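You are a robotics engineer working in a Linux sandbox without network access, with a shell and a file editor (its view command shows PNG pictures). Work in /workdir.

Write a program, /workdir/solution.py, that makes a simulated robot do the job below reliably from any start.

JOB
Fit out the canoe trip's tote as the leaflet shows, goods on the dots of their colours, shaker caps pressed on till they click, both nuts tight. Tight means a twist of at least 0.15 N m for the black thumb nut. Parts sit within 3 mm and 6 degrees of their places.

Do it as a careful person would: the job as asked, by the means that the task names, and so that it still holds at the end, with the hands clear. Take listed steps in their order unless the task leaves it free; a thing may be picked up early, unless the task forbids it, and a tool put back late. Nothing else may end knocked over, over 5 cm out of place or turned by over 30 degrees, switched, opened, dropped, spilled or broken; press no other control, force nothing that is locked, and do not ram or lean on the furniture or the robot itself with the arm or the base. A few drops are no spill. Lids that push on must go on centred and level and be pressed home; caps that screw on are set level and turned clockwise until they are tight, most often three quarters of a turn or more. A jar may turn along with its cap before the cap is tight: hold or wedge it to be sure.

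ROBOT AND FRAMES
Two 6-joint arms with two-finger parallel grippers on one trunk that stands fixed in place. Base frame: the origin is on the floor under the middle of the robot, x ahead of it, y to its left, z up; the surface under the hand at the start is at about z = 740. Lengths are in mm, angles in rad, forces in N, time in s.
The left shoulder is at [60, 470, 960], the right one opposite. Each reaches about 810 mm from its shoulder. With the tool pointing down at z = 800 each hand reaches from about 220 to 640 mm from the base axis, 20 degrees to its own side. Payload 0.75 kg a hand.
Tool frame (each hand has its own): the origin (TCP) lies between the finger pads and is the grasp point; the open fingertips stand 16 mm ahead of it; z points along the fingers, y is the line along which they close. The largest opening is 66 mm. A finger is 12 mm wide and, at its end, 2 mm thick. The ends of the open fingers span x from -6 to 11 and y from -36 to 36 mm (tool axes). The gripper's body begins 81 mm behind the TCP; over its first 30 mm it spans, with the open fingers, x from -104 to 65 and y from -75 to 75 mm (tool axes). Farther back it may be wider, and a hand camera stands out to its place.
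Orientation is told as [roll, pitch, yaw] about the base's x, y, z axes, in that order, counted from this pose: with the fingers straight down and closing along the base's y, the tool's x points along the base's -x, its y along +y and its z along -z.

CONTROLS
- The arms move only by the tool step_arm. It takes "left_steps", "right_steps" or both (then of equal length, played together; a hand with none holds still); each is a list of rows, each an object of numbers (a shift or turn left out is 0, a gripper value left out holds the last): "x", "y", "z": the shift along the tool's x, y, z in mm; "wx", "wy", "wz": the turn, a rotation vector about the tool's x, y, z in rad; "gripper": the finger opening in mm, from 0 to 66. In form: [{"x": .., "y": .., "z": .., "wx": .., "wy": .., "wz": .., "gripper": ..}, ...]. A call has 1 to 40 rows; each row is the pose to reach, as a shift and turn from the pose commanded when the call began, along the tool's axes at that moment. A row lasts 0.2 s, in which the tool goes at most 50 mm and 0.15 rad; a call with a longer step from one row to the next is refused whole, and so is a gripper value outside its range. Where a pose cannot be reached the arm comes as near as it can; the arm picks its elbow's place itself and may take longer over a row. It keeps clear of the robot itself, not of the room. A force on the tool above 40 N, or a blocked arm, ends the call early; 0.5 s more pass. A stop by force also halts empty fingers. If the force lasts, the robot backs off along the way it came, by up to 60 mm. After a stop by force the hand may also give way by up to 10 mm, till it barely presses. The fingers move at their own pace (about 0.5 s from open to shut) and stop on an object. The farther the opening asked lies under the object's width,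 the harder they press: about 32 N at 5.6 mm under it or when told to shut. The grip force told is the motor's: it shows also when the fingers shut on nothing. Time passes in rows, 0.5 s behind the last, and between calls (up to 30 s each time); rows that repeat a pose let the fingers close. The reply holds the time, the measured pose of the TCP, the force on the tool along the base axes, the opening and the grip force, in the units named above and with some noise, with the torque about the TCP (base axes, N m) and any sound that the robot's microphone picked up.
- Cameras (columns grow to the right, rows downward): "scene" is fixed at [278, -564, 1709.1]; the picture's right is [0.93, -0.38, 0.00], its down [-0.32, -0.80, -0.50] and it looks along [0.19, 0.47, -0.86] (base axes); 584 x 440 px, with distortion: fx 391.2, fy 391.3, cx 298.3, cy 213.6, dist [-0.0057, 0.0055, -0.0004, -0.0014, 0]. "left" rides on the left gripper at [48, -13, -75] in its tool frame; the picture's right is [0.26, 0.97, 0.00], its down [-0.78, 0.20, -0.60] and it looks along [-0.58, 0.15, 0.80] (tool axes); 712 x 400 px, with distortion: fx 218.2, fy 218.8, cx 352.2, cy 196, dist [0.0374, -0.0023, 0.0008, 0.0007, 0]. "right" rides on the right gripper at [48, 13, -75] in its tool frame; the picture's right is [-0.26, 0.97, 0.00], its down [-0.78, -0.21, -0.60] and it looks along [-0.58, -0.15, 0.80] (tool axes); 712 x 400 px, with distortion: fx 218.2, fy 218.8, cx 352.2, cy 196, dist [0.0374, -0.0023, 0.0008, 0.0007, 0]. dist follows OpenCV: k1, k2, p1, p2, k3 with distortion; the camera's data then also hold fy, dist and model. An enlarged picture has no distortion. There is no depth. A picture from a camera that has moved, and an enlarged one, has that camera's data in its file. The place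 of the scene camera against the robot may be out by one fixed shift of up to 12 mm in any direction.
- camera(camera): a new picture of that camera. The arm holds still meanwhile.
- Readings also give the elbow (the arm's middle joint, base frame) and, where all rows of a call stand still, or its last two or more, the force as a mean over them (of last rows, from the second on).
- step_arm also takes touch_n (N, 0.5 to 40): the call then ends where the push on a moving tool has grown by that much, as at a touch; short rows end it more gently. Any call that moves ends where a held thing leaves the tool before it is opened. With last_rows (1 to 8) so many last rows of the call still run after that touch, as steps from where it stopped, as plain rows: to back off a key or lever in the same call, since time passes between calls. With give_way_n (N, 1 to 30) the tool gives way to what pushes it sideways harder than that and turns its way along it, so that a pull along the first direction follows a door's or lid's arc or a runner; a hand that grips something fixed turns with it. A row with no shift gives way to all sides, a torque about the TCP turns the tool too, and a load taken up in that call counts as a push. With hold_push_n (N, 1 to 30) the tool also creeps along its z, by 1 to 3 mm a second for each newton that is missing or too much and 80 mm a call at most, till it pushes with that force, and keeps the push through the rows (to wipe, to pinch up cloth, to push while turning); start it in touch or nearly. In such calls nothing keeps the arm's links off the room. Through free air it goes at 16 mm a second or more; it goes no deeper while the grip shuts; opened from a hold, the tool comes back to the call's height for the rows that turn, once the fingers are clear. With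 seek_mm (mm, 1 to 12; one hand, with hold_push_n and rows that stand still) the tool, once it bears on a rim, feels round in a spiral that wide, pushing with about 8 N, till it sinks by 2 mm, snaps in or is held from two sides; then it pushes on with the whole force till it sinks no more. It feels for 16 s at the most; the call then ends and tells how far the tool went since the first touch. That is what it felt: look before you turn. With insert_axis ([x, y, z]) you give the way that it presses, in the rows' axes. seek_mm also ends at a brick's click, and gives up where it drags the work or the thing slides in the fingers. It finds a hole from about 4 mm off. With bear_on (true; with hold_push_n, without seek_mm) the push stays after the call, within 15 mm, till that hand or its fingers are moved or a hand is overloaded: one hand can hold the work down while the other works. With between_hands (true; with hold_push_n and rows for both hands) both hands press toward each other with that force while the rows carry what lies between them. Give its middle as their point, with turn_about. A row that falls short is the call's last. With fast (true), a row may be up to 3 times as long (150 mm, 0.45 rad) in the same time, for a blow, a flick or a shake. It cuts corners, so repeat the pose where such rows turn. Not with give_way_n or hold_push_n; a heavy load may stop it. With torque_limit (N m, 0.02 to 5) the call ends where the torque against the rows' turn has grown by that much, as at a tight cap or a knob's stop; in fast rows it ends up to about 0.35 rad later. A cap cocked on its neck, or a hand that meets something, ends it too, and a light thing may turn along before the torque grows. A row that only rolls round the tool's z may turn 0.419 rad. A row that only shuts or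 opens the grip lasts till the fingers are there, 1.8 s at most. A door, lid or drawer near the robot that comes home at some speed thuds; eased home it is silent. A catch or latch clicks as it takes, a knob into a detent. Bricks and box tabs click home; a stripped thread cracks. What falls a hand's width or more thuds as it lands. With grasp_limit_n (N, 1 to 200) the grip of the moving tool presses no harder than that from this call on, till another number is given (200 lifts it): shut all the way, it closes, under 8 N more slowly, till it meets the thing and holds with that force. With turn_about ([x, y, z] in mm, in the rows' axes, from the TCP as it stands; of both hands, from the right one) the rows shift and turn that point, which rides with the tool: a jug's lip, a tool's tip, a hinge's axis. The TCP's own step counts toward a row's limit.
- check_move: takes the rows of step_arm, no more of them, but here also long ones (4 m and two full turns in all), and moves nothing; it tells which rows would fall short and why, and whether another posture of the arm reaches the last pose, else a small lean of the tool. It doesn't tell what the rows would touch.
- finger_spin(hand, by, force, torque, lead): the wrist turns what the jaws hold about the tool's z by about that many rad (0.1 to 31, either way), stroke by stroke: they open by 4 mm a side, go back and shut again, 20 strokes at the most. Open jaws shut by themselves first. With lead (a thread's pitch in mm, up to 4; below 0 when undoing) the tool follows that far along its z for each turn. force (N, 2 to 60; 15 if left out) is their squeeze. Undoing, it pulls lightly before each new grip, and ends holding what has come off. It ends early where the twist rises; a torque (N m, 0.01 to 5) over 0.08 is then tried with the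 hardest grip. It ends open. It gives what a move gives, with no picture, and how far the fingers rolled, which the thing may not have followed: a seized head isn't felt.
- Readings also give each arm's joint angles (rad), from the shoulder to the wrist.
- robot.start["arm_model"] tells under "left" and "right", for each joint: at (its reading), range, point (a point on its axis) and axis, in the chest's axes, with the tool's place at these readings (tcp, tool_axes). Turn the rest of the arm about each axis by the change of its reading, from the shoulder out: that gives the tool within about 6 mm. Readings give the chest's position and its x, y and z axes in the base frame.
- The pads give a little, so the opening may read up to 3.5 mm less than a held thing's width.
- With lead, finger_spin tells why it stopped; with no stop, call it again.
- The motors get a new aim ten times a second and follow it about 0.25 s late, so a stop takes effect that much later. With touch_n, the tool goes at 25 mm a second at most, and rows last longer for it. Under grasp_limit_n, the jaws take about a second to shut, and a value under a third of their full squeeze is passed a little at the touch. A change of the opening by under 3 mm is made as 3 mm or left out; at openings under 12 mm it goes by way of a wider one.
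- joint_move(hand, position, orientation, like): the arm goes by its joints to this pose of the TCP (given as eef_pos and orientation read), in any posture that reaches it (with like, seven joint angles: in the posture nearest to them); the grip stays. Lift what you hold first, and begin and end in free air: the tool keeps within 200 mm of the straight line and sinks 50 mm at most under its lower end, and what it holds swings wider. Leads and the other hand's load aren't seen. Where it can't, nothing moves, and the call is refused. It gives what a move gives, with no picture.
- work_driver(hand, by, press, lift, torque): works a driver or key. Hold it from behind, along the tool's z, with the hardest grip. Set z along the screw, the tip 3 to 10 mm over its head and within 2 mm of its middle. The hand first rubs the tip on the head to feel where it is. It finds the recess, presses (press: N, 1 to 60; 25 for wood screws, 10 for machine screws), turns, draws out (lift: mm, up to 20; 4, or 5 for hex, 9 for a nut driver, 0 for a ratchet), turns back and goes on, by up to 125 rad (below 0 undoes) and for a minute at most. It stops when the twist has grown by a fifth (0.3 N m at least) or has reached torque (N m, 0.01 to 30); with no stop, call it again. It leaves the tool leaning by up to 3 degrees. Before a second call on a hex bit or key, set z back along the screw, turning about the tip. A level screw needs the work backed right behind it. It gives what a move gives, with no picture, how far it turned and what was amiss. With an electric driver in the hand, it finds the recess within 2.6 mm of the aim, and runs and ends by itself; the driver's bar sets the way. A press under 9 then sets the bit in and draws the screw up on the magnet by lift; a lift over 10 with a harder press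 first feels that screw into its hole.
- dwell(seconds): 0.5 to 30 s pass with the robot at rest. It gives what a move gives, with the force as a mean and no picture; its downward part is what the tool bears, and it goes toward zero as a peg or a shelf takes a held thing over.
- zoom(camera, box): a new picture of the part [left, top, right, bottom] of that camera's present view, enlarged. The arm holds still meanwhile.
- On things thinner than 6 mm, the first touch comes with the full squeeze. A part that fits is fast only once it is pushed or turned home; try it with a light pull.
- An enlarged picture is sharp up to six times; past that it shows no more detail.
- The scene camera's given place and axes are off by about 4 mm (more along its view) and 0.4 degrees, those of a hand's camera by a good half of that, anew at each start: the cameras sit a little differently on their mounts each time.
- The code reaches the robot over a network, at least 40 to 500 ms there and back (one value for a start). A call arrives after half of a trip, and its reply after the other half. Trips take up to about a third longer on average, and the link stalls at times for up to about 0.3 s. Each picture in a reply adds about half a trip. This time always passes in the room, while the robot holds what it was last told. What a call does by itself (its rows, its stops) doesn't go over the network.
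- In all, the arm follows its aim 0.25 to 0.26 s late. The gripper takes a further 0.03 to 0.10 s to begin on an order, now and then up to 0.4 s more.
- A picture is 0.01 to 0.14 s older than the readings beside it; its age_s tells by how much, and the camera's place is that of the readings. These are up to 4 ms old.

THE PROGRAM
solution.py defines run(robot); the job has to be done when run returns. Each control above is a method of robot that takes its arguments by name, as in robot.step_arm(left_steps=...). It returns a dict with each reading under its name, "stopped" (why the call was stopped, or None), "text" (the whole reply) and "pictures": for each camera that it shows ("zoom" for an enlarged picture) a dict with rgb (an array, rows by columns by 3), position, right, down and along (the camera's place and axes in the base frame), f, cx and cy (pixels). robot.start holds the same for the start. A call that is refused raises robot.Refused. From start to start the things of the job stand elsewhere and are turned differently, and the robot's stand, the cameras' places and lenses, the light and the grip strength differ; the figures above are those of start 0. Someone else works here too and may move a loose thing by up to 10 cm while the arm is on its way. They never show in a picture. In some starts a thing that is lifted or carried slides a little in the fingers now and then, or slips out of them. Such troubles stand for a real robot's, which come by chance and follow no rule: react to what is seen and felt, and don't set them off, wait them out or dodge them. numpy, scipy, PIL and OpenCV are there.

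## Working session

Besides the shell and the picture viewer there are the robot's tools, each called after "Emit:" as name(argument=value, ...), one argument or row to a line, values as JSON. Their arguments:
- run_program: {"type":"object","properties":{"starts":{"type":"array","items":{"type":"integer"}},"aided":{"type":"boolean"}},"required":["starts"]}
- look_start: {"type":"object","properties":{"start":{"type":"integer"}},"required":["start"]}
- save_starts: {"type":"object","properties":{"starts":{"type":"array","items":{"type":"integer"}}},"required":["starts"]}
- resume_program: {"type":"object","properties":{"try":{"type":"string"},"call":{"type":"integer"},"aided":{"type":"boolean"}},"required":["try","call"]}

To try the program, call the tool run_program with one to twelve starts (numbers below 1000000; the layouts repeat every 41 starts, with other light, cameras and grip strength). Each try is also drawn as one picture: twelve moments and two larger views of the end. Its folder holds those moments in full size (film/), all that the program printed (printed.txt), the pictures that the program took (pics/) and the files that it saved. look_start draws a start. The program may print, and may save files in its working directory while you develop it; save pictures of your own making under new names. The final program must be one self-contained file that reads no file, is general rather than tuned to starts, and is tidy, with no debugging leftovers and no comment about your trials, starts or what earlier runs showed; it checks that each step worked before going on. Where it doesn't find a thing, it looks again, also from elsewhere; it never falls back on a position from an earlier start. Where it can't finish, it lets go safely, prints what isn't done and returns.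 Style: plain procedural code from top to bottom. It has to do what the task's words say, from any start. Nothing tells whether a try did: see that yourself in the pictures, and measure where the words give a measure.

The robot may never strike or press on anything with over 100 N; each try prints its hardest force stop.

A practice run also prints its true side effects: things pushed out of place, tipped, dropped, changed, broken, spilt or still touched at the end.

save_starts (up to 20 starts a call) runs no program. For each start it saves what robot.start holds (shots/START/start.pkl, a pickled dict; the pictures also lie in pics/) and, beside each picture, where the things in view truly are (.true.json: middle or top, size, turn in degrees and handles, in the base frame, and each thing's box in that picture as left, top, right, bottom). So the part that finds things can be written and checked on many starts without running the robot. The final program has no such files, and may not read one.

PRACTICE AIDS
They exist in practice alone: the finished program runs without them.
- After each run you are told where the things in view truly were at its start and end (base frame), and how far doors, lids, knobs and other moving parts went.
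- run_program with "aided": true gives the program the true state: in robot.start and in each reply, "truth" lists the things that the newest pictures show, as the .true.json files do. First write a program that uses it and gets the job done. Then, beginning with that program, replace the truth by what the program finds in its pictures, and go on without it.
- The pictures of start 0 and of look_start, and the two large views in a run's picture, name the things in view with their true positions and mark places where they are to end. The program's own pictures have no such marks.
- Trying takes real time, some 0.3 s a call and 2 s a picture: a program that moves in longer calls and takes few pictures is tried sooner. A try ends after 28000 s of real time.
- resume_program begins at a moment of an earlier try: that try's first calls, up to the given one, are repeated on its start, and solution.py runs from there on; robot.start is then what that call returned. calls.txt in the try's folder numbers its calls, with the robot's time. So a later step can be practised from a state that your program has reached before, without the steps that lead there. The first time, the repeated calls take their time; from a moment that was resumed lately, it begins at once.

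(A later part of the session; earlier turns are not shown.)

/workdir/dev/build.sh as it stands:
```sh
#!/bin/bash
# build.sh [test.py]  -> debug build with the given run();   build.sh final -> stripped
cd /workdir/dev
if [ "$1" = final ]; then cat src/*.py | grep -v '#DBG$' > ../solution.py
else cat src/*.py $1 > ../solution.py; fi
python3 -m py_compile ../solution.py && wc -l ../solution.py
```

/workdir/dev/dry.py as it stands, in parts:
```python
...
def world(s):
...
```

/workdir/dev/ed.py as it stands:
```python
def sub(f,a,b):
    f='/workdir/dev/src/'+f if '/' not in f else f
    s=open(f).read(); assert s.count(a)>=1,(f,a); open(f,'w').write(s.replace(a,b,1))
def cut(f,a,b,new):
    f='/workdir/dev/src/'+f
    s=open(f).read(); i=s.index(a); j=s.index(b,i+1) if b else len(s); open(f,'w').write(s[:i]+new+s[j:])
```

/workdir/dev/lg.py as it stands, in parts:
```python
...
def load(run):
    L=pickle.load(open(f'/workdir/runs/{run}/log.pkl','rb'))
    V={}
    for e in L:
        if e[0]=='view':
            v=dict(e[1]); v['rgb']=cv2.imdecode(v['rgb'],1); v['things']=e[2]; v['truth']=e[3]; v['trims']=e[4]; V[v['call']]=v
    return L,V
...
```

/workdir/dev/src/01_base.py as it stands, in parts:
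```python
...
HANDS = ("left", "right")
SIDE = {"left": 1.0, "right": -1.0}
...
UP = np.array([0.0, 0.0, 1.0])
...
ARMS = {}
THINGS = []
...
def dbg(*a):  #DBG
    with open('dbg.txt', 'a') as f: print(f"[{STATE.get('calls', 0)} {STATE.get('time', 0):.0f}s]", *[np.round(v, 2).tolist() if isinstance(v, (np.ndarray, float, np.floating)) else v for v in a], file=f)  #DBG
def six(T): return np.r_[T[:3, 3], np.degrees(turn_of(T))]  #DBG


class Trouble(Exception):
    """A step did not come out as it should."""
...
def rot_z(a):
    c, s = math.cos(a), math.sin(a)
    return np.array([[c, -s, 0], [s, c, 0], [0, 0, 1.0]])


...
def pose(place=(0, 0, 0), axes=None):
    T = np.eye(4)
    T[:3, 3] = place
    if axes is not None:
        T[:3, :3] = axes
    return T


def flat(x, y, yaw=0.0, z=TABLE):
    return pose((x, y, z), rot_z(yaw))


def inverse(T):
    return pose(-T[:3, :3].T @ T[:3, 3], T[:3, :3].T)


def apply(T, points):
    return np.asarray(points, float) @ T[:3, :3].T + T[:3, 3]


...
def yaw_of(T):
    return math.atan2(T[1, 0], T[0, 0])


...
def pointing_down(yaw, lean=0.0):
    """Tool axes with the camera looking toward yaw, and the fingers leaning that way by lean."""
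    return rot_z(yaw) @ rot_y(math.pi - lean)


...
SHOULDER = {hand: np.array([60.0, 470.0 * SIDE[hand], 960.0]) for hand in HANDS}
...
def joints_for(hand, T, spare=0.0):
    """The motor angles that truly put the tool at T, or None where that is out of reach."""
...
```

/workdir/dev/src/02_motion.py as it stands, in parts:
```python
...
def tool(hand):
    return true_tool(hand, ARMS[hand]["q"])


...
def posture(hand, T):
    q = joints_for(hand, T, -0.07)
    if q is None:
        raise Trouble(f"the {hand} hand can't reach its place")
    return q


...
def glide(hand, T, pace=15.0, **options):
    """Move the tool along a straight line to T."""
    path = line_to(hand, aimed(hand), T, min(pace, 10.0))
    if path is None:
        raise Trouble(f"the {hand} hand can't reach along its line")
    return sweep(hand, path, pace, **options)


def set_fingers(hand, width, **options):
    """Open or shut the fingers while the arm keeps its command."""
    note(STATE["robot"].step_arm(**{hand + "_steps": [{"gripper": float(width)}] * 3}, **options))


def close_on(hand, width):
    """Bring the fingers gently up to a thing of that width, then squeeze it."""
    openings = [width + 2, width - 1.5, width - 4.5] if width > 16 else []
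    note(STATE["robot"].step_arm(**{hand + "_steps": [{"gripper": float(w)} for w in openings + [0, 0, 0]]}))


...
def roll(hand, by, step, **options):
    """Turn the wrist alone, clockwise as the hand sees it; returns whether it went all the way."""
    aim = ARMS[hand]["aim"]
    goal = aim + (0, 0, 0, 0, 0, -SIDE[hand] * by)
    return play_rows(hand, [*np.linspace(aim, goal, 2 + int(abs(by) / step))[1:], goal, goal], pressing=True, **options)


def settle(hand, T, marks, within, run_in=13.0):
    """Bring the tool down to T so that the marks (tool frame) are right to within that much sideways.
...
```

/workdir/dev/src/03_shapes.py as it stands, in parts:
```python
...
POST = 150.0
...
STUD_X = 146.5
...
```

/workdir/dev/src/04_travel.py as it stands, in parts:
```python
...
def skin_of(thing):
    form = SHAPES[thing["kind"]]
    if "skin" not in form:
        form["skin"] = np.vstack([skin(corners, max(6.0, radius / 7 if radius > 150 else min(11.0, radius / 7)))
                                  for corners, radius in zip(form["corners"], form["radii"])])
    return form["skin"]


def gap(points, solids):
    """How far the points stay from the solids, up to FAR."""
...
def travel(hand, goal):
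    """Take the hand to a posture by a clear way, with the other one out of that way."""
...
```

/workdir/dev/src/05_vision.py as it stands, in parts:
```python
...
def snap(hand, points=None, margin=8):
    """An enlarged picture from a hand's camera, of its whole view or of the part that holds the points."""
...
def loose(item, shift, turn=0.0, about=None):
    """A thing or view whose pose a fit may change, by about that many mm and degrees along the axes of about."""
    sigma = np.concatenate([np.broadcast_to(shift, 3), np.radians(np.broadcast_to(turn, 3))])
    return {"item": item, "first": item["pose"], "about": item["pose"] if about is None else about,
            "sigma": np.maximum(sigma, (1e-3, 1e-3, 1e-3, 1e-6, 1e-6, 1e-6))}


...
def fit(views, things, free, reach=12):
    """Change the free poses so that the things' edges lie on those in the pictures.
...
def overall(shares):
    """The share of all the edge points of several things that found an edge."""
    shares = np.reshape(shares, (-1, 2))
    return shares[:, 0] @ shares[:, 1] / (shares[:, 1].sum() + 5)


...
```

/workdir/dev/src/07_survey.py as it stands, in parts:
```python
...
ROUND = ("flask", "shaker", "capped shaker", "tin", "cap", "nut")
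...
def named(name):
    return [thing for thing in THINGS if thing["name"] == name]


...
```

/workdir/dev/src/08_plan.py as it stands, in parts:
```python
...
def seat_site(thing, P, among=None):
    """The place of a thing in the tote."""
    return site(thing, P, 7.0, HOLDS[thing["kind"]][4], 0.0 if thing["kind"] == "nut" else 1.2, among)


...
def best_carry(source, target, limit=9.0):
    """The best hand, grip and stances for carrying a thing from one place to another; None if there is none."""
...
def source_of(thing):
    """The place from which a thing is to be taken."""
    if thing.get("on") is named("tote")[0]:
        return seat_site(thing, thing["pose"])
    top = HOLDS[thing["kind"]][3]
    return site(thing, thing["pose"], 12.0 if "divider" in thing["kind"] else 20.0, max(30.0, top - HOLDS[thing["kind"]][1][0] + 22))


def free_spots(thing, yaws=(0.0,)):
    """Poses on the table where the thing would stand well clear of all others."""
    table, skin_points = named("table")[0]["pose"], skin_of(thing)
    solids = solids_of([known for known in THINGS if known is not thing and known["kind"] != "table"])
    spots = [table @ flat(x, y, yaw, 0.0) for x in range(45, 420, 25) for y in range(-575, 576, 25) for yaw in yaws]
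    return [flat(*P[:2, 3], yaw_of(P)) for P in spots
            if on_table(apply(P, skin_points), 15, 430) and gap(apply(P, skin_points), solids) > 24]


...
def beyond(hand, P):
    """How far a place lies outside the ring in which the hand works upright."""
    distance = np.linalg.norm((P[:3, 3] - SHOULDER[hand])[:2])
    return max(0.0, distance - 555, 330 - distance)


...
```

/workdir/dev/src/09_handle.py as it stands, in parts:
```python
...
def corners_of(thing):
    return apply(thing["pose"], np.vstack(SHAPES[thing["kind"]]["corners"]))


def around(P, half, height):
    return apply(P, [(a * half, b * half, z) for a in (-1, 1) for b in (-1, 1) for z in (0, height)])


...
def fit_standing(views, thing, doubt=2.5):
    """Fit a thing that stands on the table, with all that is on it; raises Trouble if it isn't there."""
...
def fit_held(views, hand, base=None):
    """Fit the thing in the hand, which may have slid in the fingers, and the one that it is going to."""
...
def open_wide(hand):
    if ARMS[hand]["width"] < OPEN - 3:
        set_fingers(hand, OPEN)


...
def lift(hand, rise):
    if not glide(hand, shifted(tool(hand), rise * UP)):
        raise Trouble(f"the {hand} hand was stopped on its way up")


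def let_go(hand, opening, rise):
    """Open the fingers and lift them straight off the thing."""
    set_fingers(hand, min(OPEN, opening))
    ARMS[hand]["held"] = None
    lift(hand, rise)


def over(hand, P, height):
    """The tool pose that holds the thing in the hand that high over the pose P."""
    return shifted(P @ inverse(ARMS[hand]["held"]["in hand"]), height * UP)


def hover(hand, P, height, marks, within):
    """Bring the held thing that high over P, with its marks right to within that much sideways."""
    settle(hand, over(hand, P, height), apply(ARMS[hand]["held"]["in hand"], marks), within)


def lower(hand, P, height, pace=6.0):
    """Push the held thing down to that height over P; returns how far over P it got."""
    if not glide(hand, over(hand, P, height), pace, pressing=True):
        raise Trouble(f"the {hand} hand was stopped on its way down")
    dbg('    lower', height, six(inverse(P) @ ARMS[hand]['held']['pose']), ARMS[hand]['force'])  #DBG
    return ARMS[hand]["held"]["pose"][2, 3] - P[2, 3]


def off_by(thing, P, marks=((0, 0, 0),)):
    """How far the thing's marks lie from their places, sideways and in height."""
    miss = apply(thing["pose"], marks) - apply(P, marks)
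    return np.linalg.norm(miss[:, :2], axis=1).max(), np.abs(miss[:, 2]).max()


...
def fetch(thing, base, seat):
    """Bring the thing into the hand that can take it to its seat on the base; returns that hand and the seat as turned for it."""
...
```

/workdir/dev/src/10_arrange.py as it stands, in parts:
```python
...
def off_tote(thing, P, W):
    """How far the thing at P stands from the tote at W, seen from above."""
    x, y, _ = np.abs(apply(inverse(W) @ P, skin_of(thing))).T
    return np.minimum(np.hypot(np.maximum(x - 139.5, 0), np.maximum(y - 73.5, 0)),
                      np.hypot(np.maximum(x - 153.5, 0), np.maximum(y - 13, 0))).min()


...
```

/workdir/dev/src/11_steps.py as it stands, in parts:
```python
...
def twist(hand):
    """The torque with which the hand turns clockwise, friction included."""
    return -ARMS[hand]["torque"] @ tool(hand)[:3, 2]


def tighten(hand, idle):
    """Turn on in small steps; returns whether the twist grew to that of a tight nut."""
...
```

```bash
cd /workdir/dev && cat src/10_arrange.py src/11_steps.py; cat ulib.py; cat dry2.py; cat dry.py; cat d.sh
```

```text
# ---------------------------------------------------------------- bringing the tote within reach

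ELBOW_ROOM = {"bar": 58.0, "cap": 40.0, "nut": 40.0}


def off_tote(thing, P, W):
    """How far the thing at P stands from the tote at W, seen from above."""
    x, y, _ = np.abs(apply(inverse(W) @ P, skin_of(thing))).T
    return np.minimum(np.hypot(np.maximum(x - 139.5, 0), np.maximum(y - 73.5, 0)),
                      np.hypot(np.maximum(x - 153.5, 0), np.maximum(y - 13, 0))).min()


def in_the_way(thing, P, stops):
    """Whether the thing at P would be touched by the tote on its way, or be too near it at its last stop."""
    return (off_tote(thing, P, stops[-1]) < ELBOW_ROOM.get(thing["kind"], 15.0)
            or any(off_tote(thing, P, W) < 15 for W in stops[1:-1]))


def stops_to(W):
    return [between(named("tote")[0]["pose"], W, t) for t in np.linspace(0, 1, 8)]


def blockers_of(stops):
    return [thing for thing in THINGS if thing["kind"] in ROUND + ("bar",) and not thing.get("on")
            and in_the_way(thing, thing["pose"], stops)]


def drag_grip(stops):
    """The hand and the grip on a long wall with which the tote can be slid through the stops; None if there are none."""
    tote, blockers = named("tote")[0], blockers_of(stops)
    solids = solids_of([thing for thing in THINGS if not any(thing is one for one in blockers + [tote])])
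    choices = [(lean, x, y, turn) for lean in np.radians(range(-30, 31, 10)) for x in (-95, -45, -20, 20, 45, 95)
               for y in (-68.5, 68.5) for turn in (0.0, math.pi)]
    for lean, x, y, turn in sorted(choices, key=lambda choice: choice[0] ** 2 + (choice[1] / 250) ** 2):
        grip = flat(x, y, turn, 0.0) @ grip_at(0, 40, lean)
        if gap(apply(grip, skin_of({"kind": "left palm"})), solids_of([dict(tote, pose=np.eye(4))])) < 8:
            continue
        for hand in HANDS:
            tools = [shifted(stops[0] @ grip, 60 * UP)] + [W @ grip for W in stops] + [shifted(stops[-1] @ grip, 60 * UP)]
            path = [joints_for(hand, T, 0.08) for T in tools]
            if (all(q is not None for q in path) and np.abs(np.diff(path, axis=0)).max() < 0.8
                    and all(min(room_for(arm_parts(hand, q, 30.0)[:3], solids), off_base(hand, q)) > 8 for q in path)):
                return hand, grip
    return None


def work_cost(W, sources, limit):
    """How awkward the hardest steps would be with the tote at W; more than limit if they can't be done."""
    among = [dict(named("tote")[0], pose=W)] + named("leaflet")
    far = np.sign(W[0, 1]) * PITCH / 2
    jobs = [("nut", flat(x, 0, 0, POST + 16)) for x in (-STUD_X, STUD_X)]
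    jobs += [("short divider", flat(-np.sign(W[1, 0]) * PITCH, 0, math.pi / 2, FLOOR)), ("long divider", flat(0, 0, 0, FLOOR))]
    jobs += [("bar", flat(0, 0, 0, POST))] + [("flask", flat(x, far, 0, FLOOR)) for x in (-PITCH / 2, PITCH / 2)]
    total = 0.0
    for kind, seat in jobs:
        target = seat_site({"kind": kind}, W @ seat, among)
        plan = best_carry(sources.get(kind, target), target, limit - total)
        if plan is None:
            return limit + 1
        total += plan["cost"]
    return total


def work_place():
    """The pose for the tote that makes the job easiest, counting the trouble of getting it there."""
    now, edge_x = named("tote")[0]["pose"], named("table")[0]["pose"][0, 3]
    square = math.copysign(math.pi / 2, yaw_of(now))
    fixed = [thing for thing in THINGS if thing["kind"] in ("rack", "leaflet") or "divider" in thing["kind"]]
    sources = {name: source_of(named(name)[0]) for name in ("long divider", "short divider")}
    places = [flat(edge_x + x, y, square + turn) for x in range(95, 270, 20) for y in range(-70, 111, 20)
              for turn in np.radians((0, -12, -24, 12))]
    choices = [(0.4 * len(blockers_of(stops_to(now))), now)]
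    for W in places:
        studs = apply(W, [(-STUD_X, 0, 0), (STUD_X, 0, 0)])
        if (max(min(np.linalg.norm((stud - SHOULDER[hand])[:2]) for hand in HANDS) for stud in studs) < 550
                and on_table(apply(W, skin_of({"kind": "tote"})), 15, 430)):
            stops = stops_to(W)
            if all(off_tote(thing, thing["pose"], stop) > 10 for thing in fixed for stop in stops[2:]):
                choices.append((0.5 + 0.4 * len(blockers_of(stops)) + np.linalg.norm(W[:3, 3] - now[:3, 3]) / 1000, W))
    limit, best = 9.0, None
    for bother, W in sorted(choices, key=lambda choice: choice[0] + np.linalg.norm(choice[1][:2, 3] - (390, 50)) / 100):
        cost = bother + work_cost(W, sources, limit - bother) if bother < limit else limit
        if cost < limit and (W is now or drag_grip(stops_to(W))):
            limit, best = cost, W
    if best is None:
        raise Trouble("there is no place for the tote where the hands reach all of it")
    dbg('work place', len(choices), limit, best[:2, 3], math.degrees(yaw_of(best)), best is now)  #DBG
    return best


def aside_plan(thing, stops):
    """The best carry of a thing to a free spot out of the tote's way."""
    source, W = source_of(thing), stops[-1]
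    spots = [P for P in free_spots(thing, (0.0, math.pi / 2) if thing["kind"] == "bar" else (0.0,))
             if not in_the_way(thing, P, stops) and off_tote(thing, P, W) > ELBOW_ROOM.get(thing["kind"], 15.0) + 12]
    spots.sort(key=lambda P: np.linalg.norm(P[:3, 3] - thing["pose"][:3, 3]) + 5 * min(beyond(hand, P) for hand in HANDS))
    best, limit = None, 6.0
    for number, P in enumerate(spots[:60]):
        plan = best_carry(source, dict(source, pose=P, stances={}), limit - 0.02 * number)
        if plan:
            best, limit = plan, plan["cost"] + 0.02 * number
    if best is None:
        raise Trouble(f"there is no room to put the {thing['name']} aside")
    return best


def drag_tote(W):
    """Slide the tote over the table to W by one of its long walls."""
    tote = named("tote")[0]
    found = drag_grip(stops_to(W))
    if found is None:
        raise Trouble("no hand can slide the tote")
    hand, grip = found
    dbg('drag', hand, six(grip))  #DBG
    grasp(tote, hand, grip, 30.0, 60.0, 10.0)
    went = sweep(hand, [posture(hand, over(hand, stop, 1.5)) for stop in stops_to(W)], 8.0)
    level(tote)
    let_go(hand, 30.0, 60.0)
    if not went:
        raise Trouble("the tote doesn't slide")
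    watch(hand, apply(tote["pose"], DOTS), 0 * UP)
    fit_standing([snap(hand, corners_of(tote))], tote, 6.0)


def arrange():
    """Bring the tote to where the hands reach all of it, and move aside what is in its way."""
    tote, W = named("tote")[0], work_place()
    for _ in range(8):
        there = off_by(tote, W, [(-STUD_X, 0, 0), (STUD_X, 0, 0)])[0] < 7
        stops = stops_to(tote["pose"] if there else W)
        blockers = blockers_of(stops)
        if blockers:
            plan = aside_plan(blockers[0], stops)
            dbg('aside', blockers[0]['name'], plan['hand'], plan['cost'], six(plan['to']['pose']))  #DBG
            take(blockers[0], plan)
            set_down(plan["hand"], plan["to"]["pose"])
        elif there:
            return
        else:
            drag_tote(W)


# ---------------------------------------------------------------- the steps of the leaflet

def slot_in(thing, seat, half, mouth):
    """Lower a divider or the bar into its guides, which begin at the height mouth, while the other hand watches."""
    tote, high = named("tote")[0], HOLDS[thing["kind"]][4]
    hand, seat = fetch(thing, tote, seat)
    P, ends = tote["pose"] @ seat, [(-half, 0, 0), (half, 0, 0)]
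    turns = (0.3, -0.3, 0.0) if thing["kind"] == "long divider" else (0.0,)
    turn = next((turn for turn in turns if joints_for(hand, over(hand, P @ pose(axes=rot_z(turn)), high), -0.05) is not None), 0.0)
    travel(hand, posture(hand, over(hand, P @ pose(axes=rot_z(turn)), high)))
    marks = apply(P, [(x, 0, z) for x in np.linspace(-half - 10, half + 10, 5) for z in (mouth + 3, high + HOLDS[thing["kind"]][3])])
    watch(OTHER[hand], marks, P[:3, 1])

    def look():
        fit_held([snap(hand, np.vstack([around(tote["pose"] @ seat, 70, 60), around(tote["pose"], 70, 60), corners_of(thing)])),
                  snap(OTHER[hand], marks, 25)], hand, tote)
        return tote["pose"] @ seat

    if turn:
        glide(hand, over(hand, look(), high))
    for _ in range(5):
        P = look()
        glide(hand, over(hand, P, high))
        hover(hand, P, mouth + 3, ends, 0.6)
        if lower(hand, P, mouth - 12, 4.0) < mouth - 5 and lower(hand, P, 8) < 16:
            if lower(hand, P, -3, 4.0) > 2:
                press(hand, apply(tool(hand), (0, 0, 10)), (10,), "")
            P = look()
            dbg('  seated', thing['name'], off_by(thing, P, ends))  #DBG
            if max(off_by(thing, P, ends)) < 2.5:
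                let_go(hand, HOLDS[thing["kind"]][2] + 8, 40)
                thing.update(on=tote, pose=P)
                return
        glide(hand, over(hand, P, high))
    raise Trouble(f"the {thing['name']} doesn't go in")


def put_long_divider():
    slot_in(named("long divider")[0], flat(0, 0, z=FLOOR), 133.8, WALL - FLOOR)


def put_short_divider(number):
    """The short dividers go in from the right to the left."""
    x = (number - 1) * PITCH * np.sign(named("tote")[0]["pose"][1, 0])
    divider = next(thing for thing in named("short divider") if thing["on"] is not named("tote")[0])
    slot_in(divider, flat(x, 0, math.pi / 2, FLOOR), 67.9, 60.0)


def dot_of(good):
    return pose(DOTS[list(GOODS).index(good["name"])])


def sits_on_dot(hand, good):
    """Look at a thing that the hand has just left in the tote; returns whether it stands on its dot."""
    tote = named("tote")[0]
    open_wide(hand)
    views = [snap(hand, around(good["pose"], 60, 110))]
    fit_standing(views, tote)
    if fit_upright(views, good) < 0.4:
        watch(hand, around(good["pose"], 25, 90) + 50 * UP, 0 * UP, 220.0)
        views = [snap(hand, around(good["pose"], 60, 110))]
        fit_standing(views, tote)
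        fit_upright(views, good)
    dbg('  on dot', good['name'], off_by(good, tote['pose'] @ dot_of(good))[0])  #DBG
    return off_by(good, tote["pose"] @ dot_of(good))[0] < 1.9


def put_good(name):
    """Stand one of the goods on its dot, and set it right as long as the picture shows it off."""
    tote, good = named("tote")[0], named(name)[0]
    for _ in range(4):
        hand, seat = fetch(good, tote, dot_of(good))
        travel(hand, posture(hand, over(hand, tote["pose"] @ seat, 72)))
        fit_held([snap(hand, np.vstack([around(tote["pose"] @ seat, 60, 60), corners_of(good)]))], hand, tote)
        P = tote["pose"] @ seat
        glide(hand, over(hand, P, 68))
        glide(hand, over(hand, P, 15), 10.0)
        stand(hand, P, 1.1)
        let_go(hand, HOLDS[good["kind"]][2] + 7, 70)
        good["on"] = tote
        if sits_on_dot(hand, good):
            return
    raise Trouble(f"the {name} doesn't stay on its dot")


def put_cap(name):
    """Set the nearest cap on a shaker and press it till it snaps."""
    tote, shaker = named("tote")[0], named(name)[0]
    if shaker["kind"] == "capped shaker":
        return put_good(name)
    cap = min(named("cap"), key=lambda cap: np.linalg.norm(cap["pose"][:2, 3] - (250, 0)))
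    hand, seat = fetch(cap, shaker, pose((0, 0, 76)))
    travel(hand, posture(hand, over(hand, shaker["pose"] @ seat, 35)))
    for _ in range(4):
        views = [snap(hand, np.vstack([around(shaker["pose"] @ seat, 60, 10), corners_of(cap)]))]
        fit_held(views, hand, tote)
        fit_upright(views, shaker)
        P = shaker["pose"] @ seat
        glide(hand, over(hand, P, 23))
        hover(hand, P, 10, [(0, 0, 0)], 0.6)
        if lower(hand, P, -1, 3.0) < 5 and press(hand, cap["pose"][:3, 3], (14, 18, 22, 26, 30), "snap"):
            break
        glide(hand, over(hand, P, 35))
    else:
        raise Trouble(f"the cap doesn't snap onto the {name}")
    let_go(hand, 56, 50)
    forget(cap)
    shaker["kind"] = "capped shaker"
    if not sits_on_dot(hand, shaker):
        put_good(name)


def put_bar():
    slot_in(named("bar")[0], flat(0, 0, z=POST), STUD_X, STUD - POST)


def twist(hand):
    """The torque with which the hand turns clockwise, friction included."""
    return -ARMS[hand]["torque"] @ tool(hand)[:3, 2]


def tighten(hand, idle):
    """Turn on in small steps; returns whether the twist grew to that of a tight nut."""
    twists = []
    while len(twists) < 11 and SIDE[hand] * ARMS[hand]["aim"][5] > -2.85:
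        roll(hand, 0.05, 0.03)
        twists.append(twist(hand) - idle)
        dbg('    twist', twists[-1], idle)  #DBG
        if min(twists[-2:]) > 0.23 or len(twists) >= 4 and min(twists[-4:]) > 0.18:
            return True
        if len(twists) >= 3 and max(twists) < 0.07:
            break
    return False


def run_down(hand, P):
    """Turn the nut at P down, stroke by stroke with the wrist alone, until it is tight."""
    arm, idles, turned = ARMS[hand], [], 0.0
    for _ in range(12):
        while 2.3 + SIDE[hand] * arm["aim"][5] > 0.1:
            before = arm["q"][5]
            went = roll(hand, min(2.3 + SIDE[hand] * arm["aim"][5], 1.7), 0.15, torque_limit=0.1)
            turned += abs(arm["q"][5] - before)
            dbg('    turned', turned, went, twist(hand), apply(tool(hand), (0, 0, 10)) - P[:3, 3], arm['width'])  #DBG
            idles.append(twist(hand))
            if arm["width"] < 22:
                raise Trouble("the nut left the fingers")
            if (not went or twist(hand) > np.median(idles) + 0.08) and tighten(hand, np.median(idles)):
                return turned
        set_fingers(hand, 40.0)
        roll(hand, SIDE[hand] * arm["aim"][5] - 2.75, 0.4)
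        T = pose(P[:3, 3] + 9.5 * UP, pointing_down(yaw_of(tool(hand)) + math.pi)) @ pose((0, 0, -10))
        settle(hand, T, [(0, 0, 10)], 1.0)
        close_on(hand, 27.3)
    raise Trouble("the nut doesn't get tight")


def put_nut(x):
    """Start a nut on the stud at x, and screw it tight."""
    tote = named("tote")[0]
    seat = flat(x, 0, z=POST + 16)
    nut = min((nut for nut in named("nut") if not nut.get("on")),
              key=lambda nut: np.linalg.norm(nut["pose"][:3, 3] - apply(tote["pose"], (-x, 0, 0))) * -1)
    hand, seat = fetch(nut, tote, seat)
    arm = ARMS[hand]
    seat = seat @ pose(axes=rot_z(2.3 - SIDE[hand] * posture(hand, over(hand, tote["pose"] @ seat, 30))[5]))
    for _ in range(4):
        T = over(hand, tote["pose"] @ seat, 30)
        aside = shifted(T, 28 * heading(math.atan2(*(SHOULDER[hand] - T[:3, 3])[1::-1])))
        travel(hand, posture(hand, aside))
        fit_held([snap(hand, np.vstack([around(tote["pose"] @ seat, 45, 10), corners_of(nut)]))], hand, tote)
        P = tote["pose"] @ seat
        glide(hand, over(hand, P, 25))
        hover(hand, P, 12, [(0, 0, 0)], 0.5)
        lower(hand, P, 5, 3.0)
        roll(hand, 2.3 + SIDE[hand] * arm["aim"][5], 0.15)
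        fit_held([snap(hand, np.vstack([around(P, 45, 10), corners_of(nut)]))], hand, tote)
        aside, height = off_by(nut, tote["pose"] @ seat)
        dbg('  started', aside, height)  #DBG
        if aside < 1.5 and height < 8.0:
            break
        roll(hand, SIDE[hand] * arm["aim"][5] - 2.3, 0.3)
        lift(hand, 20)
    else:
        raise Trouble("the nut doesn't start on its stud")
    arm["held"] = None
    nut.update(on=tote, pose=tote["pose"] @ seat)
    dbg('  tight after', run_down(hand, nut["pose"]))
    let_go(hand, 45, 30)


# ---------------------------------------------------------------- the job

def free_hands():
    """Put back what a hand still holds, and take both hands up and away."""
    for hand in HANDS:
        arm = ARMS[hand]
        held = arm["held"]
        if held is not None and "home" in held and arm["width"] > HOLDS[held["kind"]][2] - 4:
            set_down(hand, *held["home"])
        arm["held"] = None
        if arm["width"] < OPEN - 3:
            set_fingers(hand, min(OPEN, arm["width"] + 10))
        higher = raised(hand, arm["q"], 60.0)
        if higher is not None and tool(hand)[2, 3] < TABLE + 230:
            sweep(hand, [higher], 15.0)
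        open_wide(hand)
    for hand in HANDS:
        park(hand)


def steps():
    """The steps in the leaflet's order, as (what it is for, function, arguments)."""
    inner_first = sorted(GOODS, key=lambda name: (-GOODS[name][2], abs(GOODS[name][1])))
    return ([("the tote's place", arrange, ()), ("the long divider", put_long_divider, ())]
            + [(f"short divider {number + 1}", put_short_divider, (number,)) for number in range(3)]
            + [(f"the {name}", put_good, (name,)) for name in inner_first]
            + [(f"the {name}'s cap", put_cap, (name,)) for name in inner_first[4:]]
            + [("the bar", put_bar, ()), ("the first nut", put_nut, (-STUD_X,)), ("the second nut", put_nut, (STUD_X,))])


def carry_out(step, arguments):
    """Do a step; after a mishap, look where everything is and do it again."""
    for tries_left in range(3, -1, -1):
        try:
            return step(*arguments)
        except Trouble as trouble:
            print(f"Mishap: {trouble}.")
            dbg('TROUBLE', trouble, traceback.format_exc().split('\n')[-5:-4]); keep(f'trouble{STATE["calls"] - 1}')  #DBG
            if not tries_left or STATE.get('strict'):
                raise
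            free_hands()
            find_again()


def run(robot):
    wake(robot)
    to_do = steps()
    try:
        find_tote_and_calibrate()
        find_all()
        while to_do:
            keep(f'k{len(steps()) - len(to_do)}')  #DBG
            carry_out(*to_do[0][1:])
            to_do.pop(0)
    except (Trouble, robot.Refused) as trouble:
        print(f"Stopped, since {trouble}. Not done: " + ", ".join(name for name, *_ in to_do) + ".")
    try:
        free_hands()
    except (Trouble, robot.Refused) as trouble:
        print(f"The hands aren't drawn back, since {trouble}.")


def restore(robot, path):
    wake(robot)
    arms, things = pickle.load(open(path, 'rb'))[:2]
    for h in HANDS:
        for k in ('trim', 'stand', 'bias', 'looks', 'held'): ARMS[h][k] = arms[h][k]
    THINGS[:] = things
    STATE['calls'] = -1
    note(robot.start)
    for h in HANDS:
        restart(h)
        if np.abs(arms[h]['q'] - ARMS[h]['q']).max() < 0.01: ARMS[h].update(aim=arms[h]['aim'], slack=arms[h]['slack'])
        else: dbg('state differs', h)


def keep(name):
    pickle.dump((ARMS, THINGS, STATE['calls']), open(name + '.pkl', 'wb')); dbg('KEEP', name)


def test(robot, path, fn):
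    restore(robot, path)
    try: fn()
    except Exception: dbg(traceback.format_exc()[-900:])
    finally: pickle.dump(LOG, open('log.pkl', 'wb'))


def go_on(first, last=99):
    for k, (name, step, arguments) in enumerate(steps()):
        if first <= k <= last:
            keep(f'k{k}'); carry_out(step, arguments)
    keep('end')
    free_hands()


whole_run = run
def run(robot):
    try: whole_run(robot)
    except Exception: dbg(traceback.format_exc()[-900:]); print('CRASH')
    finally: pickle.dump(LOG, open('log.pkl', 'wb'))
from dry import *
for a in sys.argv[1:]:
    s=int(a); world(s); t0=time.time()
    if s<10:
        THINGS[:]=pickle.load(open(f'/workdir/runs/014_start{s}/state2.pkl','rb'))[1]
    else:
        for t in THINGS:
            if 'divider' in t['kind']: t['on']=named('rack')[0]
    tote=named('tote')[0]; print('start',s,six(tote['pose']).round(0)[[0,1,5]],end=' ')
    try:
        W=work_place(); print('   %.0fs'%(time.time()-t0),end=' ')
        st=stops_to(W)
        for b in blockers_of(st):
            p=aside_plan(b,st); print('aside',b['name'],six(b['pose']).round(0)[[0,1,5]],p['hand'],round(p['cost'],1),six(p['to']['pose']).round(0)[[0,1,5]],end=' '); b['pose']=p['to']['pose']
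        print(drag_grip(st) and six(drag_grip(st)[1]).round(0),'%.0fs'%(time.time()-t0),flush=True)
    except Trouble as e: print(e)
from lg import *
import time
def world(s):
    tr=truth_of(s); THINGS.clear()
    for h in HANDS:
        ARMS[h]={'trim':np.zeros(30),'stand':np.eye(4),'held':None,'width':66.}
        ARMS[h]['q']=ARMS[h]['aim']=parking(h)
    seen=[]
    for t in tr:
        n=t['name']; x,y,_=t['centre']; yaw=np.radians(t.get('yaw',0) or 0)
        if any(np.hypot(x-a,y-b)<10 for a,b in seen): continue
        seen.append((x,y))
        k={'plywood tote':'tote','carrying bar':'bar','shaker cap':'cap'}.get(n,n)
        if k in GOODS: THINGS.append({'kind':GOODS[k][0],'name':k,'pose':flat(x,y)})
        elif k in SHAPES: THINGS.append({'kind':k,'name':k,'pose':flat(x,y,yaw,TABLE+(8 if 'divider' in k else 0))})
    x,y=named('long divider')[0]['pose'][:2,3]
    THINGS.extend([{'kind':'rack','name':'rack','pose':flat(x,y)},{'kind':'table','name':'table','pose':flat(x-200,0)},{'kind':'leaflet','name':'leaflet','pose':flat(x+260,0)}])
    if os.path.exists(f'/workdir/runs/014_start{s}/state2.pkl'):
        th=pickle.load(open(f'/workdir/runs/014_start{s}/state2.pkl','rb'))[1]
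        THINGS[:]=[t for t in THINGS if t['kind'] not in('cap','leaflet')]+[t for t in th if t['kind'] in('cap','nut','leaflet')]
    else:
        rng=np.random.default_rng(s)
        for k,n,sg in(('cap',4,-1),('nut',2,1)):
            while len(named(k))<n:
                t=new_thing(k); sp=[P for P in free_spots(t) if 150<sg*P[1,3]<530 and P[0,3]<680 and min(np.linalg.norm(P[:2,3]-u['pose'][:2,3]) for u in THINGS)>80]
                t['pose']=sp[rng.integers(len(sp))]; THINGS.append(t)
def go(hand,q,tag):
    t0=time.time(); legs=route(hand,ARMS[hand]['aim'],q); ARMS[hand]['q']=ARMS[hand]['aim']=q
    return '' if legs and time.time()-t0<2 else f' [{tag} route {legs and len(legs)} {time.time()-t0:.1f}s]'
def carry(thing,mk):
    out=thing['name'][:5]+':'
    for k in range(3):
        t0=time.time(); tg=mk(); p=next_carry(thing,tg)
        if p is None:
            src=source_of(thing); out+=f" NONE(src {best_carry(src,src) is not None}, tgt {best_carry(tg,tg) is not None})"; thing['pose']=tg['pose']; break
        h=p['hand']; ARMS[OTHER[h]]['q']=ARMS[OTHER[h]]['aim']=parking(OTHER[h]); src=source_of(thing)
        out+=f"{h[0].upper()}{np.degrees(p['lean']):.0f}({p['cost']:.1f})"+(f'[{time.time()-t0:.0f}s]' if time.time()-t0>5 else '')
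        ARMS[h]['width']=src['opening']; out+=go(h,joints_for(h,shifted(p['from']['pose']@p['grip'],src['rise']*UP)),'pick')
        ARMS[h].update(held=thing,width=HOLDS[thing['kind']][2]); thing['in hand']=inverse(p['grip'])
        out+=go(h,joints_for(h,shifted(p['to']['pose']@p['grip'],(src if p.get('relay') else tg)['rise']*UP)),'carry')
        ARMS[h]['held']=None; thing['pose']=p['to']['pose']
        if not p.get('relay'): break
        out+='>'
    return out
if __name__=='__main__':
  for a in sys.argv[1:]:
    s,*tp=map(float,a.split(',')); world(int(s)); tote=named('tote')[0]; t0=time.time(); o=[]
    if tp: tote['pose']=flat(tp[0],tp[1],np.radians(tp[2]))
    on=lambda x,y,z,yaw=0: tote['pose']@flat(x,y,yaw,z)
    t=named('long divider')[0]; o.append(carry(t,lambda:site(t,on(0,0,FLOOR),7,50)))
    for t,x in zip(named('short divider'),sorted((-66,0,66),key=lambda x:on(x,0,0)[1,3])): o.append(carry(t,lambda:site(t,on(x,0,FLOOR,np.pi/2),7,68)))
    for row in(0.5,-0.5):
        for n,(k,c,r,_) in sorted(GOODS.items(),key=lambda e:abs(e[1][1])):
            if r==row: t=named(n)[0]; o.append(carry(t,lambda:site(t,on(c*66,r*66,FLOOR),7,68)))
    for t,c in zip(named('cap'),(-.5,.5,-1.5,1.5)): o.append(carry(t,lambda:site(t,on(c*66,-33,FLOOR+76),7,25)))
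    t=named('bar')[0]; o.append(carry(t,lambda:site(t,on(0,0,POST),10,35)))
    for t,x in zip(named('nut'),(-STUD_X,STUD_X)): o.append(carry(t,lambda:site(t,on(x,0,POST+16),10,25,0.0)))
    print(a,round(time.time()-t0),' '.join(o),flush=True)
#!/bin/bash
# d.sh run [extra grep -v pattern]
grep -v -E "${2:-XXXX}" /workdir/runs/$1/dbg.txt | sed -E 's/\[\[([0-9.]+, [0-9.]+)\](, \[[0-9., ]+\])*\]/[\1]/; s/ sd .*//; s/np.float32//; s/ +/ /g' | cut -c1-${W:-170}
```

```bash
cd /workdir/dev && cat lg.py | head -60; cat > q1.py <<'E'
from dry import *
for s in range(20):
    world(s); tote=named('tote')[0]; b=named('bar')[0]
    if s<10: THINGS[:]=pickle.load(open(f'/workdir/runs/014_start{s}/state2.pkl','rb'))[1]; tote=named('tote')[0]; b=named('bar')[0]
    print(s,'edge',round(named('table')[0]['pose'][0,3]),'tote',six(tote['pose']).round(0)[[0,1,5]],'bar',six(b['pose']).round(0)[[0,1,5]],round(off_tote(b,b['pose'],tote['pose'])),'rack',six(named('rack')[0]['pose']).round(0)[[0,1]], [tuple(n['pose'][:2,3].round()) for n in named('nut')] if s<10 else '')
E
python3 q1.py 2>&1 | sed 's/np.float64//g'
```

```text
"""offline helpers for logs"""
import sys,pickle,os,numpy as np,cv2
sys.path.insert(0,'/workdir')
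import solution as S
from solution import *
S.dbg=lambda *a: print(*[np.round(v,2).tolist() if isinstance(v,(np.ndarray,float,np.floating)) else v for v in a])
def load(run):
    L=pickle.load(open(f'/workdir/runs/{run}/log.pkl','rb'))
    V={}
    for e in L:
        if e[0]=='view':
            v=dict(e[1]); v['rgb']=cv2.imdecode(v['rgb'],1); v['things']=e[2]; v['truth']=e[3]; v['trims']=e[4]; V[v['call']]=v
    return L,V
def use(v):
    for h in HANDS: ARMS[h]={'trim':v['trims'][h],'stand':true_stand(h,v['trims'][h])}
    THINGS[:]=v['things']
def save(imgs,name='a',cols=2,scale=1.0):
    imgs=[cv2.resize(i,None,fx=scale,fy=scale,interpolation=cv2.INTER_AREA if scale<1 else cv2.INTER_CUBIC) for i in imgs]
    h=max(i.shape[0] for i in imgs); w=max(i.shape[1] for i in imgs)
    rows=-(-len(imgs)//cols); out=np.zeros((rows*h,cols*w,3),np.uint8)
    for k,i in enumerate(imgs):
        if i.ndim==2: i=np.dstack([i]*3)
        out[k//cols*h:k//cols*h+i.shape[0],k%cols*w:k%cols*w+i.shape[1]]=np.clip(i,0,255)
    cv2.imwrite(f'/workdir/pics/{name}.png',out[...,::-1])
def lifted(v): return (np.sqrt(v['rgb']/255.)*255).astype(np.uint8)
def overlay(v,things,others=None,lift=False,col=(255,0,255)):
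    im=lifted(v) if lift else v['rgb'].copy()
    for t in things:
        _,px,_=outline(v,t,things if others is None else others)
        for p in px: cv2.circle(im,(int(round(p[0]*8)),int(round(p[1]*8))),5,col,-1,cv2.LINE_AA,3)
    cv2.putText(im,str(v['call']),(5,20),0,0.6,(255,255,0),2)
    return im
def rect(v,T,o,a,b,ra,rb,k=4,step=10,lift=True,label=''):
    """image on the plane o + s*a + t*b (frame T); s to the right, t upward"""
    s,t=np.meshgrid(np.arange(ra[0],ra[1],1/k),np.arange(rb[1],rb[0],-1/k))
    P=np.array(o,float)+s[...,None]*np.array(a,float)+t[...,None]*np.array(b,float)
    im=cv2.remap(lifted(v) if lift else v['rgb'],project(v,apply(T,P)).astype(np.float32),None,cv2.INTER_CUBIC)
    ov=im.copy()
    for x in range(int(np.ceil(ra[0]/step))*step,int(ra[1]),step):
        c=int(round((x-ra[0])*k)); cv2.line(ov,(c,0),(c,im.shape[0]),(0,255,255) if x else (255,0,0),1)
    for y in range(int(np.ceil(rb[0]/step))*step,int(rb[1]),step):
        r=int(round((rb[1]-y)*k)); cv2.line(ov,(0,r),(im.shape[1],r),(0,255,255) if y else (255,0,0),1)
    im=cv2.addWeighted(im,0.7,ov,0.3,0)
    every=step*(1 if step*k>=36 else 2)
    for x in range(int(np.ceil(ra[0]/every))*every,int(ra[1]),every): cv2.putText(im,str(x),(int((x-ra[0])*k)-8,12),0,0.35,(255,255,255),1)
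    for y in range(int(np.ceil(rb[0]/every))*every,int(rb[1]),every): cv2.putText(im,str(y),(1,int((rb[1]-y)*k)+4),0,0.35,(255,255,255),1)
    cv2.putText(im,str(v['call'])+label,(30,30),0,0.5,(255,255,0),1)
    return im
def survey_of(run):
    L,V=load(run); vs=[V[c] for c in [e for e in L if e[0]=='survey'][0][1]]; use(vs[-1]); return L,vs
def truth_of(s):
    import json,glob
    d={}
    for f in glob.glob(f'/workdir/shots/{s}/pics/*.true.json'):
        e=json.load(open(f)); e=e if isinstance(e,list) else e.get('things',e)
        for t in e: d[(t['name'],tuple(t['centre']))]=t
    return list(d.values())
def mosaic(vs,z=740,cell=2.5):
    corner=(150,-750); size=(int(800/cell),int(1500/cell))
    st=[]
0 edge 257 tote [445. -40. -89.] bar [333. -20.  87.] 20 rack [470. 215.] [((564.0), (134.0)), ((353.0), (455.0))]
1 edge 261 tote [463.   2.  87.] bar [340.  24.  84.] 32 rack [473. 218.] [((421.0), (499.0)), ((320.0), (328.0))]
2 edge 217 tote [478.  42.  49.] bar [274.  78. -86.] 38 rack [426. 268.] [((385.0), (527.0)), ((261.0), (284.0))]
3 edge 311 tote [559.   2. 127.] bar [360.   6.  84.] 36 rack [520. 218.] [((383.0), (275.0)), ((654.0), (342.0))]
4 edge 208 tote [428.  56. -91.] bar [283.  83. -87.] 48 rack [417. 272.] [((579.0), (474.0)), ((295.0), (379.0))]
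5 edge 206 tote [429.  12. -91.] bar [284.  41.  88.] 57 rack [416. 269.] [((535.0), (229.0)), ((256.0), (530.0))]
6 edge 314 tote [601.  74. 106.] bar [390.  25. -79.] 120 rack [527. 264.] [((374.0), (401.0)), ((702.0), (355.0))]
7 edge 208 tote [408.  78. -86.] bar [268.  51. -86.] 54 rack [416. 271.] [((523.0), (415.0)), ((310.0), (380.0))]
8 edge 260 tote [458.  23. -92.] bar [331. -26. -89.] 36 rack [469. 216.] [((673.0), (144.0)), ((362.0), (388.0))]
9 edge 265 tote [488. -23.  82.] bar [338. -49. -88.] 42 rack [474. 174.] [((534.0), (401.0)), ((460.0), (366.0))]
10 edge 220 tote [407.  44.  93.] bar [269.  37. -89.] 47 rack [420. 270.] 
11 edge 220 tote [428.  26. -86.] bar [250.  17. -90.] 82 rack [420. 220.] 
12 edge 270 tote [469.  68. -87.] bar [334.  13. -85.] 49 rack [470. 270.] 
13 edge 220 tote [514.  54.  86.] bar [259.  85. -93.] 167 rack [420. 270.] 
14 edge 320 tote [506.  55. -90.] bar [363.  37. -88.] 53 rack [520. 270.] 
15 edge 220 tote [401.  50. -91.] bar [280.  84. -93.] 32 rack [420. 270.] 
16 edge 220 tote [496.  66.  91.] bar [313.  16.  92.] 97 rack [420. 270.] 
17 edge 220 tote [412.  44. -88.] bar [270.  -9. -85.] 53 rack [420. 270.] 
18 edge 220 tote [418.   8. -88.] bar [255.  -7. -87.] 76 rack [420. 220.] 
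19 edge 220 tote [425.  72. -79.] bar [255.  69. -88.] 64 rack [420. 270.] 
```

View /workdir/start0/pics/000_scene.png

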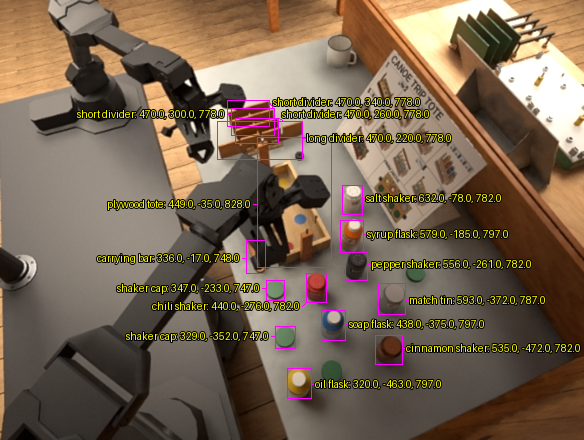

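```bash
cd /workdir/dev && cat ed.py && cat > e1.py <<'E'
from ed import *
sub('08_plan','''def free_spots(thing, yaws=(0.0,)):
    """Poses on the table where the thing would stand well clear of all others."""
    table, skin_points = named("table")[0]["pose"], skin_of(thing)
''','''def free_spots(thing):
    """Poses on the table where the thing would stand well clear of all others."""
    table, skin_points = named("table")[0]["pose"], skin_of(thing)
    yaws, room = ((0.0,), 24) if thing["kind"] in ROUND else (np.radians(range(0, 180, 30)), 16)
''')
sub('08_plan','gap(apply(P, skin_points), solids) > 24]','gap(apply(P, skin_points), solids) > room]')
cut('10_arrange','ELBOW_ROOM = ','def stops_to','''LOW = ("bar", "cap", "nut")


def off_tote(points, W):
    """How far the points stay from the tote at W, seen from above."""
    x, y, _ = np.abs(apply(inverse(W), points)).T
    return np.minimum(np.hypot(np.maximum(x - 139.5, 0), np.maximum(y - 73.5, 0)),
                      np.hypot(np.maximum(x - 153.5, 0), np.maximum(y - 13, 0))).min()


def in_the_way(thing, P, stops, spare=0.0):
    """Whether the thing at P would be touched by the tote on its way, or lie too near it for the hand in the end."""
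    points = apply(P, skin_of(thing))
    return (any(off_tote(points, W) < 14 + spare for W in stops[1:])
            or thing["kind"] in LOW and off_tote([P[:3, 3]], stops[-1]) < 66 + spare)


''')
sub('10_arrange','''            if all(off_tote(thing, thing["pose"], stop) > 10 for thing in fixed for stop in stops[2:]):''','''            if all(off_tote(fixed, stop) > 10 for stop in stops[2:]):''')
sub('10_arrange','''    fixed = [thing for thing in THINGS if thing["kind"] in ("rack", "leaflet") or "divider" in thing["kind"]]
''','''    fixed = np.vstack([apply(thing["pose"], skin_of(thing)) for thing in named("rack") + named("leaflet") + named("long divider")])
''')
cut('10_arrange','''    source, W = source_of(thing), stops[-1]''','''    if best is None:
        raise Trouble(f"there is no room''','''    source, among = source_of(thing), [dict(named("tote")[0], pose=stops[-1])]
    target = seat_site(thing, stops[-1] @ flat(0, 0, z=POST), among)
    spots = [P for P in free_spots(thing) if not in_the_way(thing, P, stops, 8.0)]
    spots.sort(key=lambda P: np.linalg.norm(P[:3, 3] - thing["pose"][:3, 3]) + 5 * min(beyond(hand, P) for hand in HANDS))
    best, limit = None, 6.0
    for number, P in enumerate(spots[:80]):
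        spot = dict(source, pose=P, stances={})
        plan = best_carry(source, spot, limit - 0.02 * number)
        onward = plan and (best_carry(spot, target, limit - plan["cost"]) if thing["kind"] == "bar" else {"cost": 0.0})
        if onward:
            best, limit = plan, plan["cost"] + onward["cost"] + 0.02 * number
''')
cut('11_steps','def run_down','# ---------------------------------------------------------------- the job','''def stroke(hand):
    """How far the wrist may still turn clockwise in this stroke."""
    return STROKE + SIDE[hand] * ARMS[hand]["aim"][5]


def run_down(hand, P):
    """Turn the nut at P down, stroke by stroke with the wrist alone, until it is tight."""
    arm, idles = ARMS[hand], []
    turned = 0.0  #DBG
    for _ in range(13):
        set_fingers(hand, 40.0)
        roll(hand, stroke(hand) - STROKE - 2.75, 0.4)
        settle(hand, pose(P[:3, 3] + 19.5 * UP, pointing_down(yaw_of(tool(hand)) + math.pi)), [(0, 0, 10)], 1.0)
        close_on(hand, 27.3)
        while stroke(hand) > 0.1:
            before = arm["q"][5]  #DBG
            went = roll(hand, min(stroke(hand), 1.7), 0.15, torque_limit=0.1)
            turned += abs(arm["q"][5] - before)  #DBG
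            dbg('    turned', turned, went, twist(hand), apply(tool(hand), (0, 0, 10)) - P[:3, 3], arm['width'])  #DBG
            idles.append(twist(hand))
            if arm["width"] < 22:
                raise Trouble("the nut isn't in the fingers")
            if (not went or twist(hand) > np.median(idles) + 0.08) and tighten(hand, min(np.median(idles), 0.1)):
                return
    raise Trouble("the nut doesn't get tight")


def nut_for(seat, on):
    tote = named("tote")[0]
    return min((nut for nut in named("nut") if nut.get("on") is on),
               key=lambda nut: np.linalg.norm(nut["pose"][:3, 3] - (tote["pose"] @ seat)[:3, 3]))


def stud_seat(side):
    """The seat of the nut on the left (1) or right (-1) stud."""
    return flat(side * STUD_X * np.sign(named("tote")[0]["pose"][1, 0]), 0, z=POST + 16)


def start_nut(side):
    """Set a nut on a stud and give it a first turn, so that the thread holds it."""
    tote, nut = named("tote")[0], nut_for(stud_seat(side), None)
    hand, seat = fetch(nut, tote, stud_seat(side))
    seat = seat @ pose(axes=rot_z(STROKE - SIDE[hand] * posture(hand, over(hand, tote["pose"] @ seat, 30))[5]))
    for _ in range(4):
        T = over(hand, tote["pose"] @ seat, 30)
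        aside = joints_for(hand, T @ pose((-28, 0, 0)))
        travel(hand, posture(hand, T) if aside is None else aside)
        fit_held([snap(hand, np.vstack([around(tote["pose"] @ seat, 45, 10), corners_of(nut)]))], hand, tote)
        P = tote["pose"] @ seat
        glide(hand, over(hand, P, 25))
        hover(hand, P, 12, [(0, 0, 0)], 0.5)
        lower(hand, P, 5, 3.0)
        roll(hand, stroke(hand), 0.15)
        fit_held([snap(hand, np.vstack([around(P, 45, 10), corners_of(nut)]))], hand, tote)
        aside, height = off_by(nut, tote["pose"] @ seat)
        dbg('  started', aside, height)  #DBG
        if aside < 1.5 and height < 8.5:
            let_go(hand, 40, 30)
            nut.update(on=tote, pose=tote["pose"] @ seat @ pose(height * UP))
            return
        roll(hand, stroke(hand) - 2 * STROKE, 0.3)
        lift(hand, 20)
    raise Trouble("the nut doesn't start on its stud")


def nut_height(hand, nut, seat):
    """Look at a nut on its stud; returns how high it stands over its seat."""
    tote = named("tote")[0]
    open_wide(hand)
    views = [snap(hand, around(tote["pose"] @ seat, 45, 22))]
    fit_standing(views, tote)
    share = overall(fit(views, [nut], [loose(nut, (0.3, 0.3, 2.5))]))
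    dbg('  nut height', share, apply(inverse(tote["pose"] @ seat), nut["pose"][:3, 3]))  #DBG
    if share < 0.35:
        raise Trouble("the nut doesn't show on its stud")
    return off_by(nut, tote["pose"] @ seat)[1]


def tighten_nut(side):
    tote, seat = named("tote")[0], stud_seat(side)
    nut = nut_for(seat, tote)
    hand = min(HANDS, key=lambda hand: np.linalg.norm(nut["pose"][:3, 3] - SHOULDER[hand]))
    out = math.atan2(*(nut["pose"][:3, 3] - SHOULDER[hand])[1::-1])
    travel(hand, posture(hand, pose(apply(tote["pose"] @ seat, 50 * UP), pointing_down(out))))
    nut_height(hand, nut, seat)
    run_down(hand, tote["pose"] @ seat)
    nut["pose"] = tote["pose"] @ seat
    let_go(hand, 45, 30)
    if nut_height(hand, nut, seat) > 2.0:
        raise Trouble("the nut is tight before it is down")


''')
sub('11_steps','''def slot_in(''','''STROKE = 2.3


def slot_in(''')
sub('11_steps','''            + [("the bar", put_bar, ()), ("the first nut", put_nut, (-STUD_X,)), ("the second nut", put_nut, (STUD_X,))])''','''            + [("the bar", put_bar, ())]
            + [(f"{doing} the {name} nut", step, (SIDE[name],))
               for doing, step in (("starting", start_nut), ("tightening", tighten_nut)) for name in HANDS[::-1]])''')
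E
python3 e1.py && ./build.sh ulib.py && (python3 dry2.py 0 1 2 3 4 5 6 7 8 9 & python3 dry2.py 10 11 12 13 14 15 16 17 18 19 > /tmp/o2.txt; wait; cat /tmp/o2.txt) 2>&1 | cut -c1-200
```

```text
def sub(f,a,b):
    f='/workdir/dev/src/'+f if '/' not in f else f
    s=open(f).read(); assert s.count(a)>=1,(f,a); open(f,'w').write(s.replace(a,b,1))
def cut(f,a,b,new):
    f='/workdir/dev/src/'+f
    s=open(f).read(); i=s.index(a); j=s.index(b,i+1) if b else len(s); open(f,'w').write(s[:i]+new+s[j:])Traceback (most recent call last):
  File "/workdir/dev/e1.py", line 2, in <module>
    sub('08_plan','''def free_spots(thing, yaws=(0.0,)):
    ~~~^^^^^^^^^^^^^^^^^^^^^^^^^^^^^^^^^^^^^^^^^^^^^^^^^
        """Poses on the table where the thing would stand well clear of all others."""
        ^^^^^^^^^^^^^^^^^^^^^^^^^^^^^^^^^^^^^^^^^^^^^^^^^^^^^^^^^^^^^^^^^^^^^^^^^^^^^^
    ...<4 lines>...
        yaws, room = ((0.0,), 24) if thing["kind"] in ROUND else (np.radians(range(0, 180, 30)), 16)
        ^^^^^^^^^^^^^^^^^^^^^^^^^^^^^^^^^^^^^^^^^^^^^^^^^^^^^^^^^^^^^^^^^^^^^^^^^^^^^^^^^^^^^^^^^^^^
    ''')
    ^^^^
  File "/workdir/dev/ed.py", line 3, in sub
    s=open(f).read(); assert s.count(a)>=1,(f,a); open(f,'w').write(s.replace(a,b,1))
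      ~~~~^^^
FileNotFoundError: [Errno 2] No such file or directory: '/workdir/dev/src/08_plan'
```

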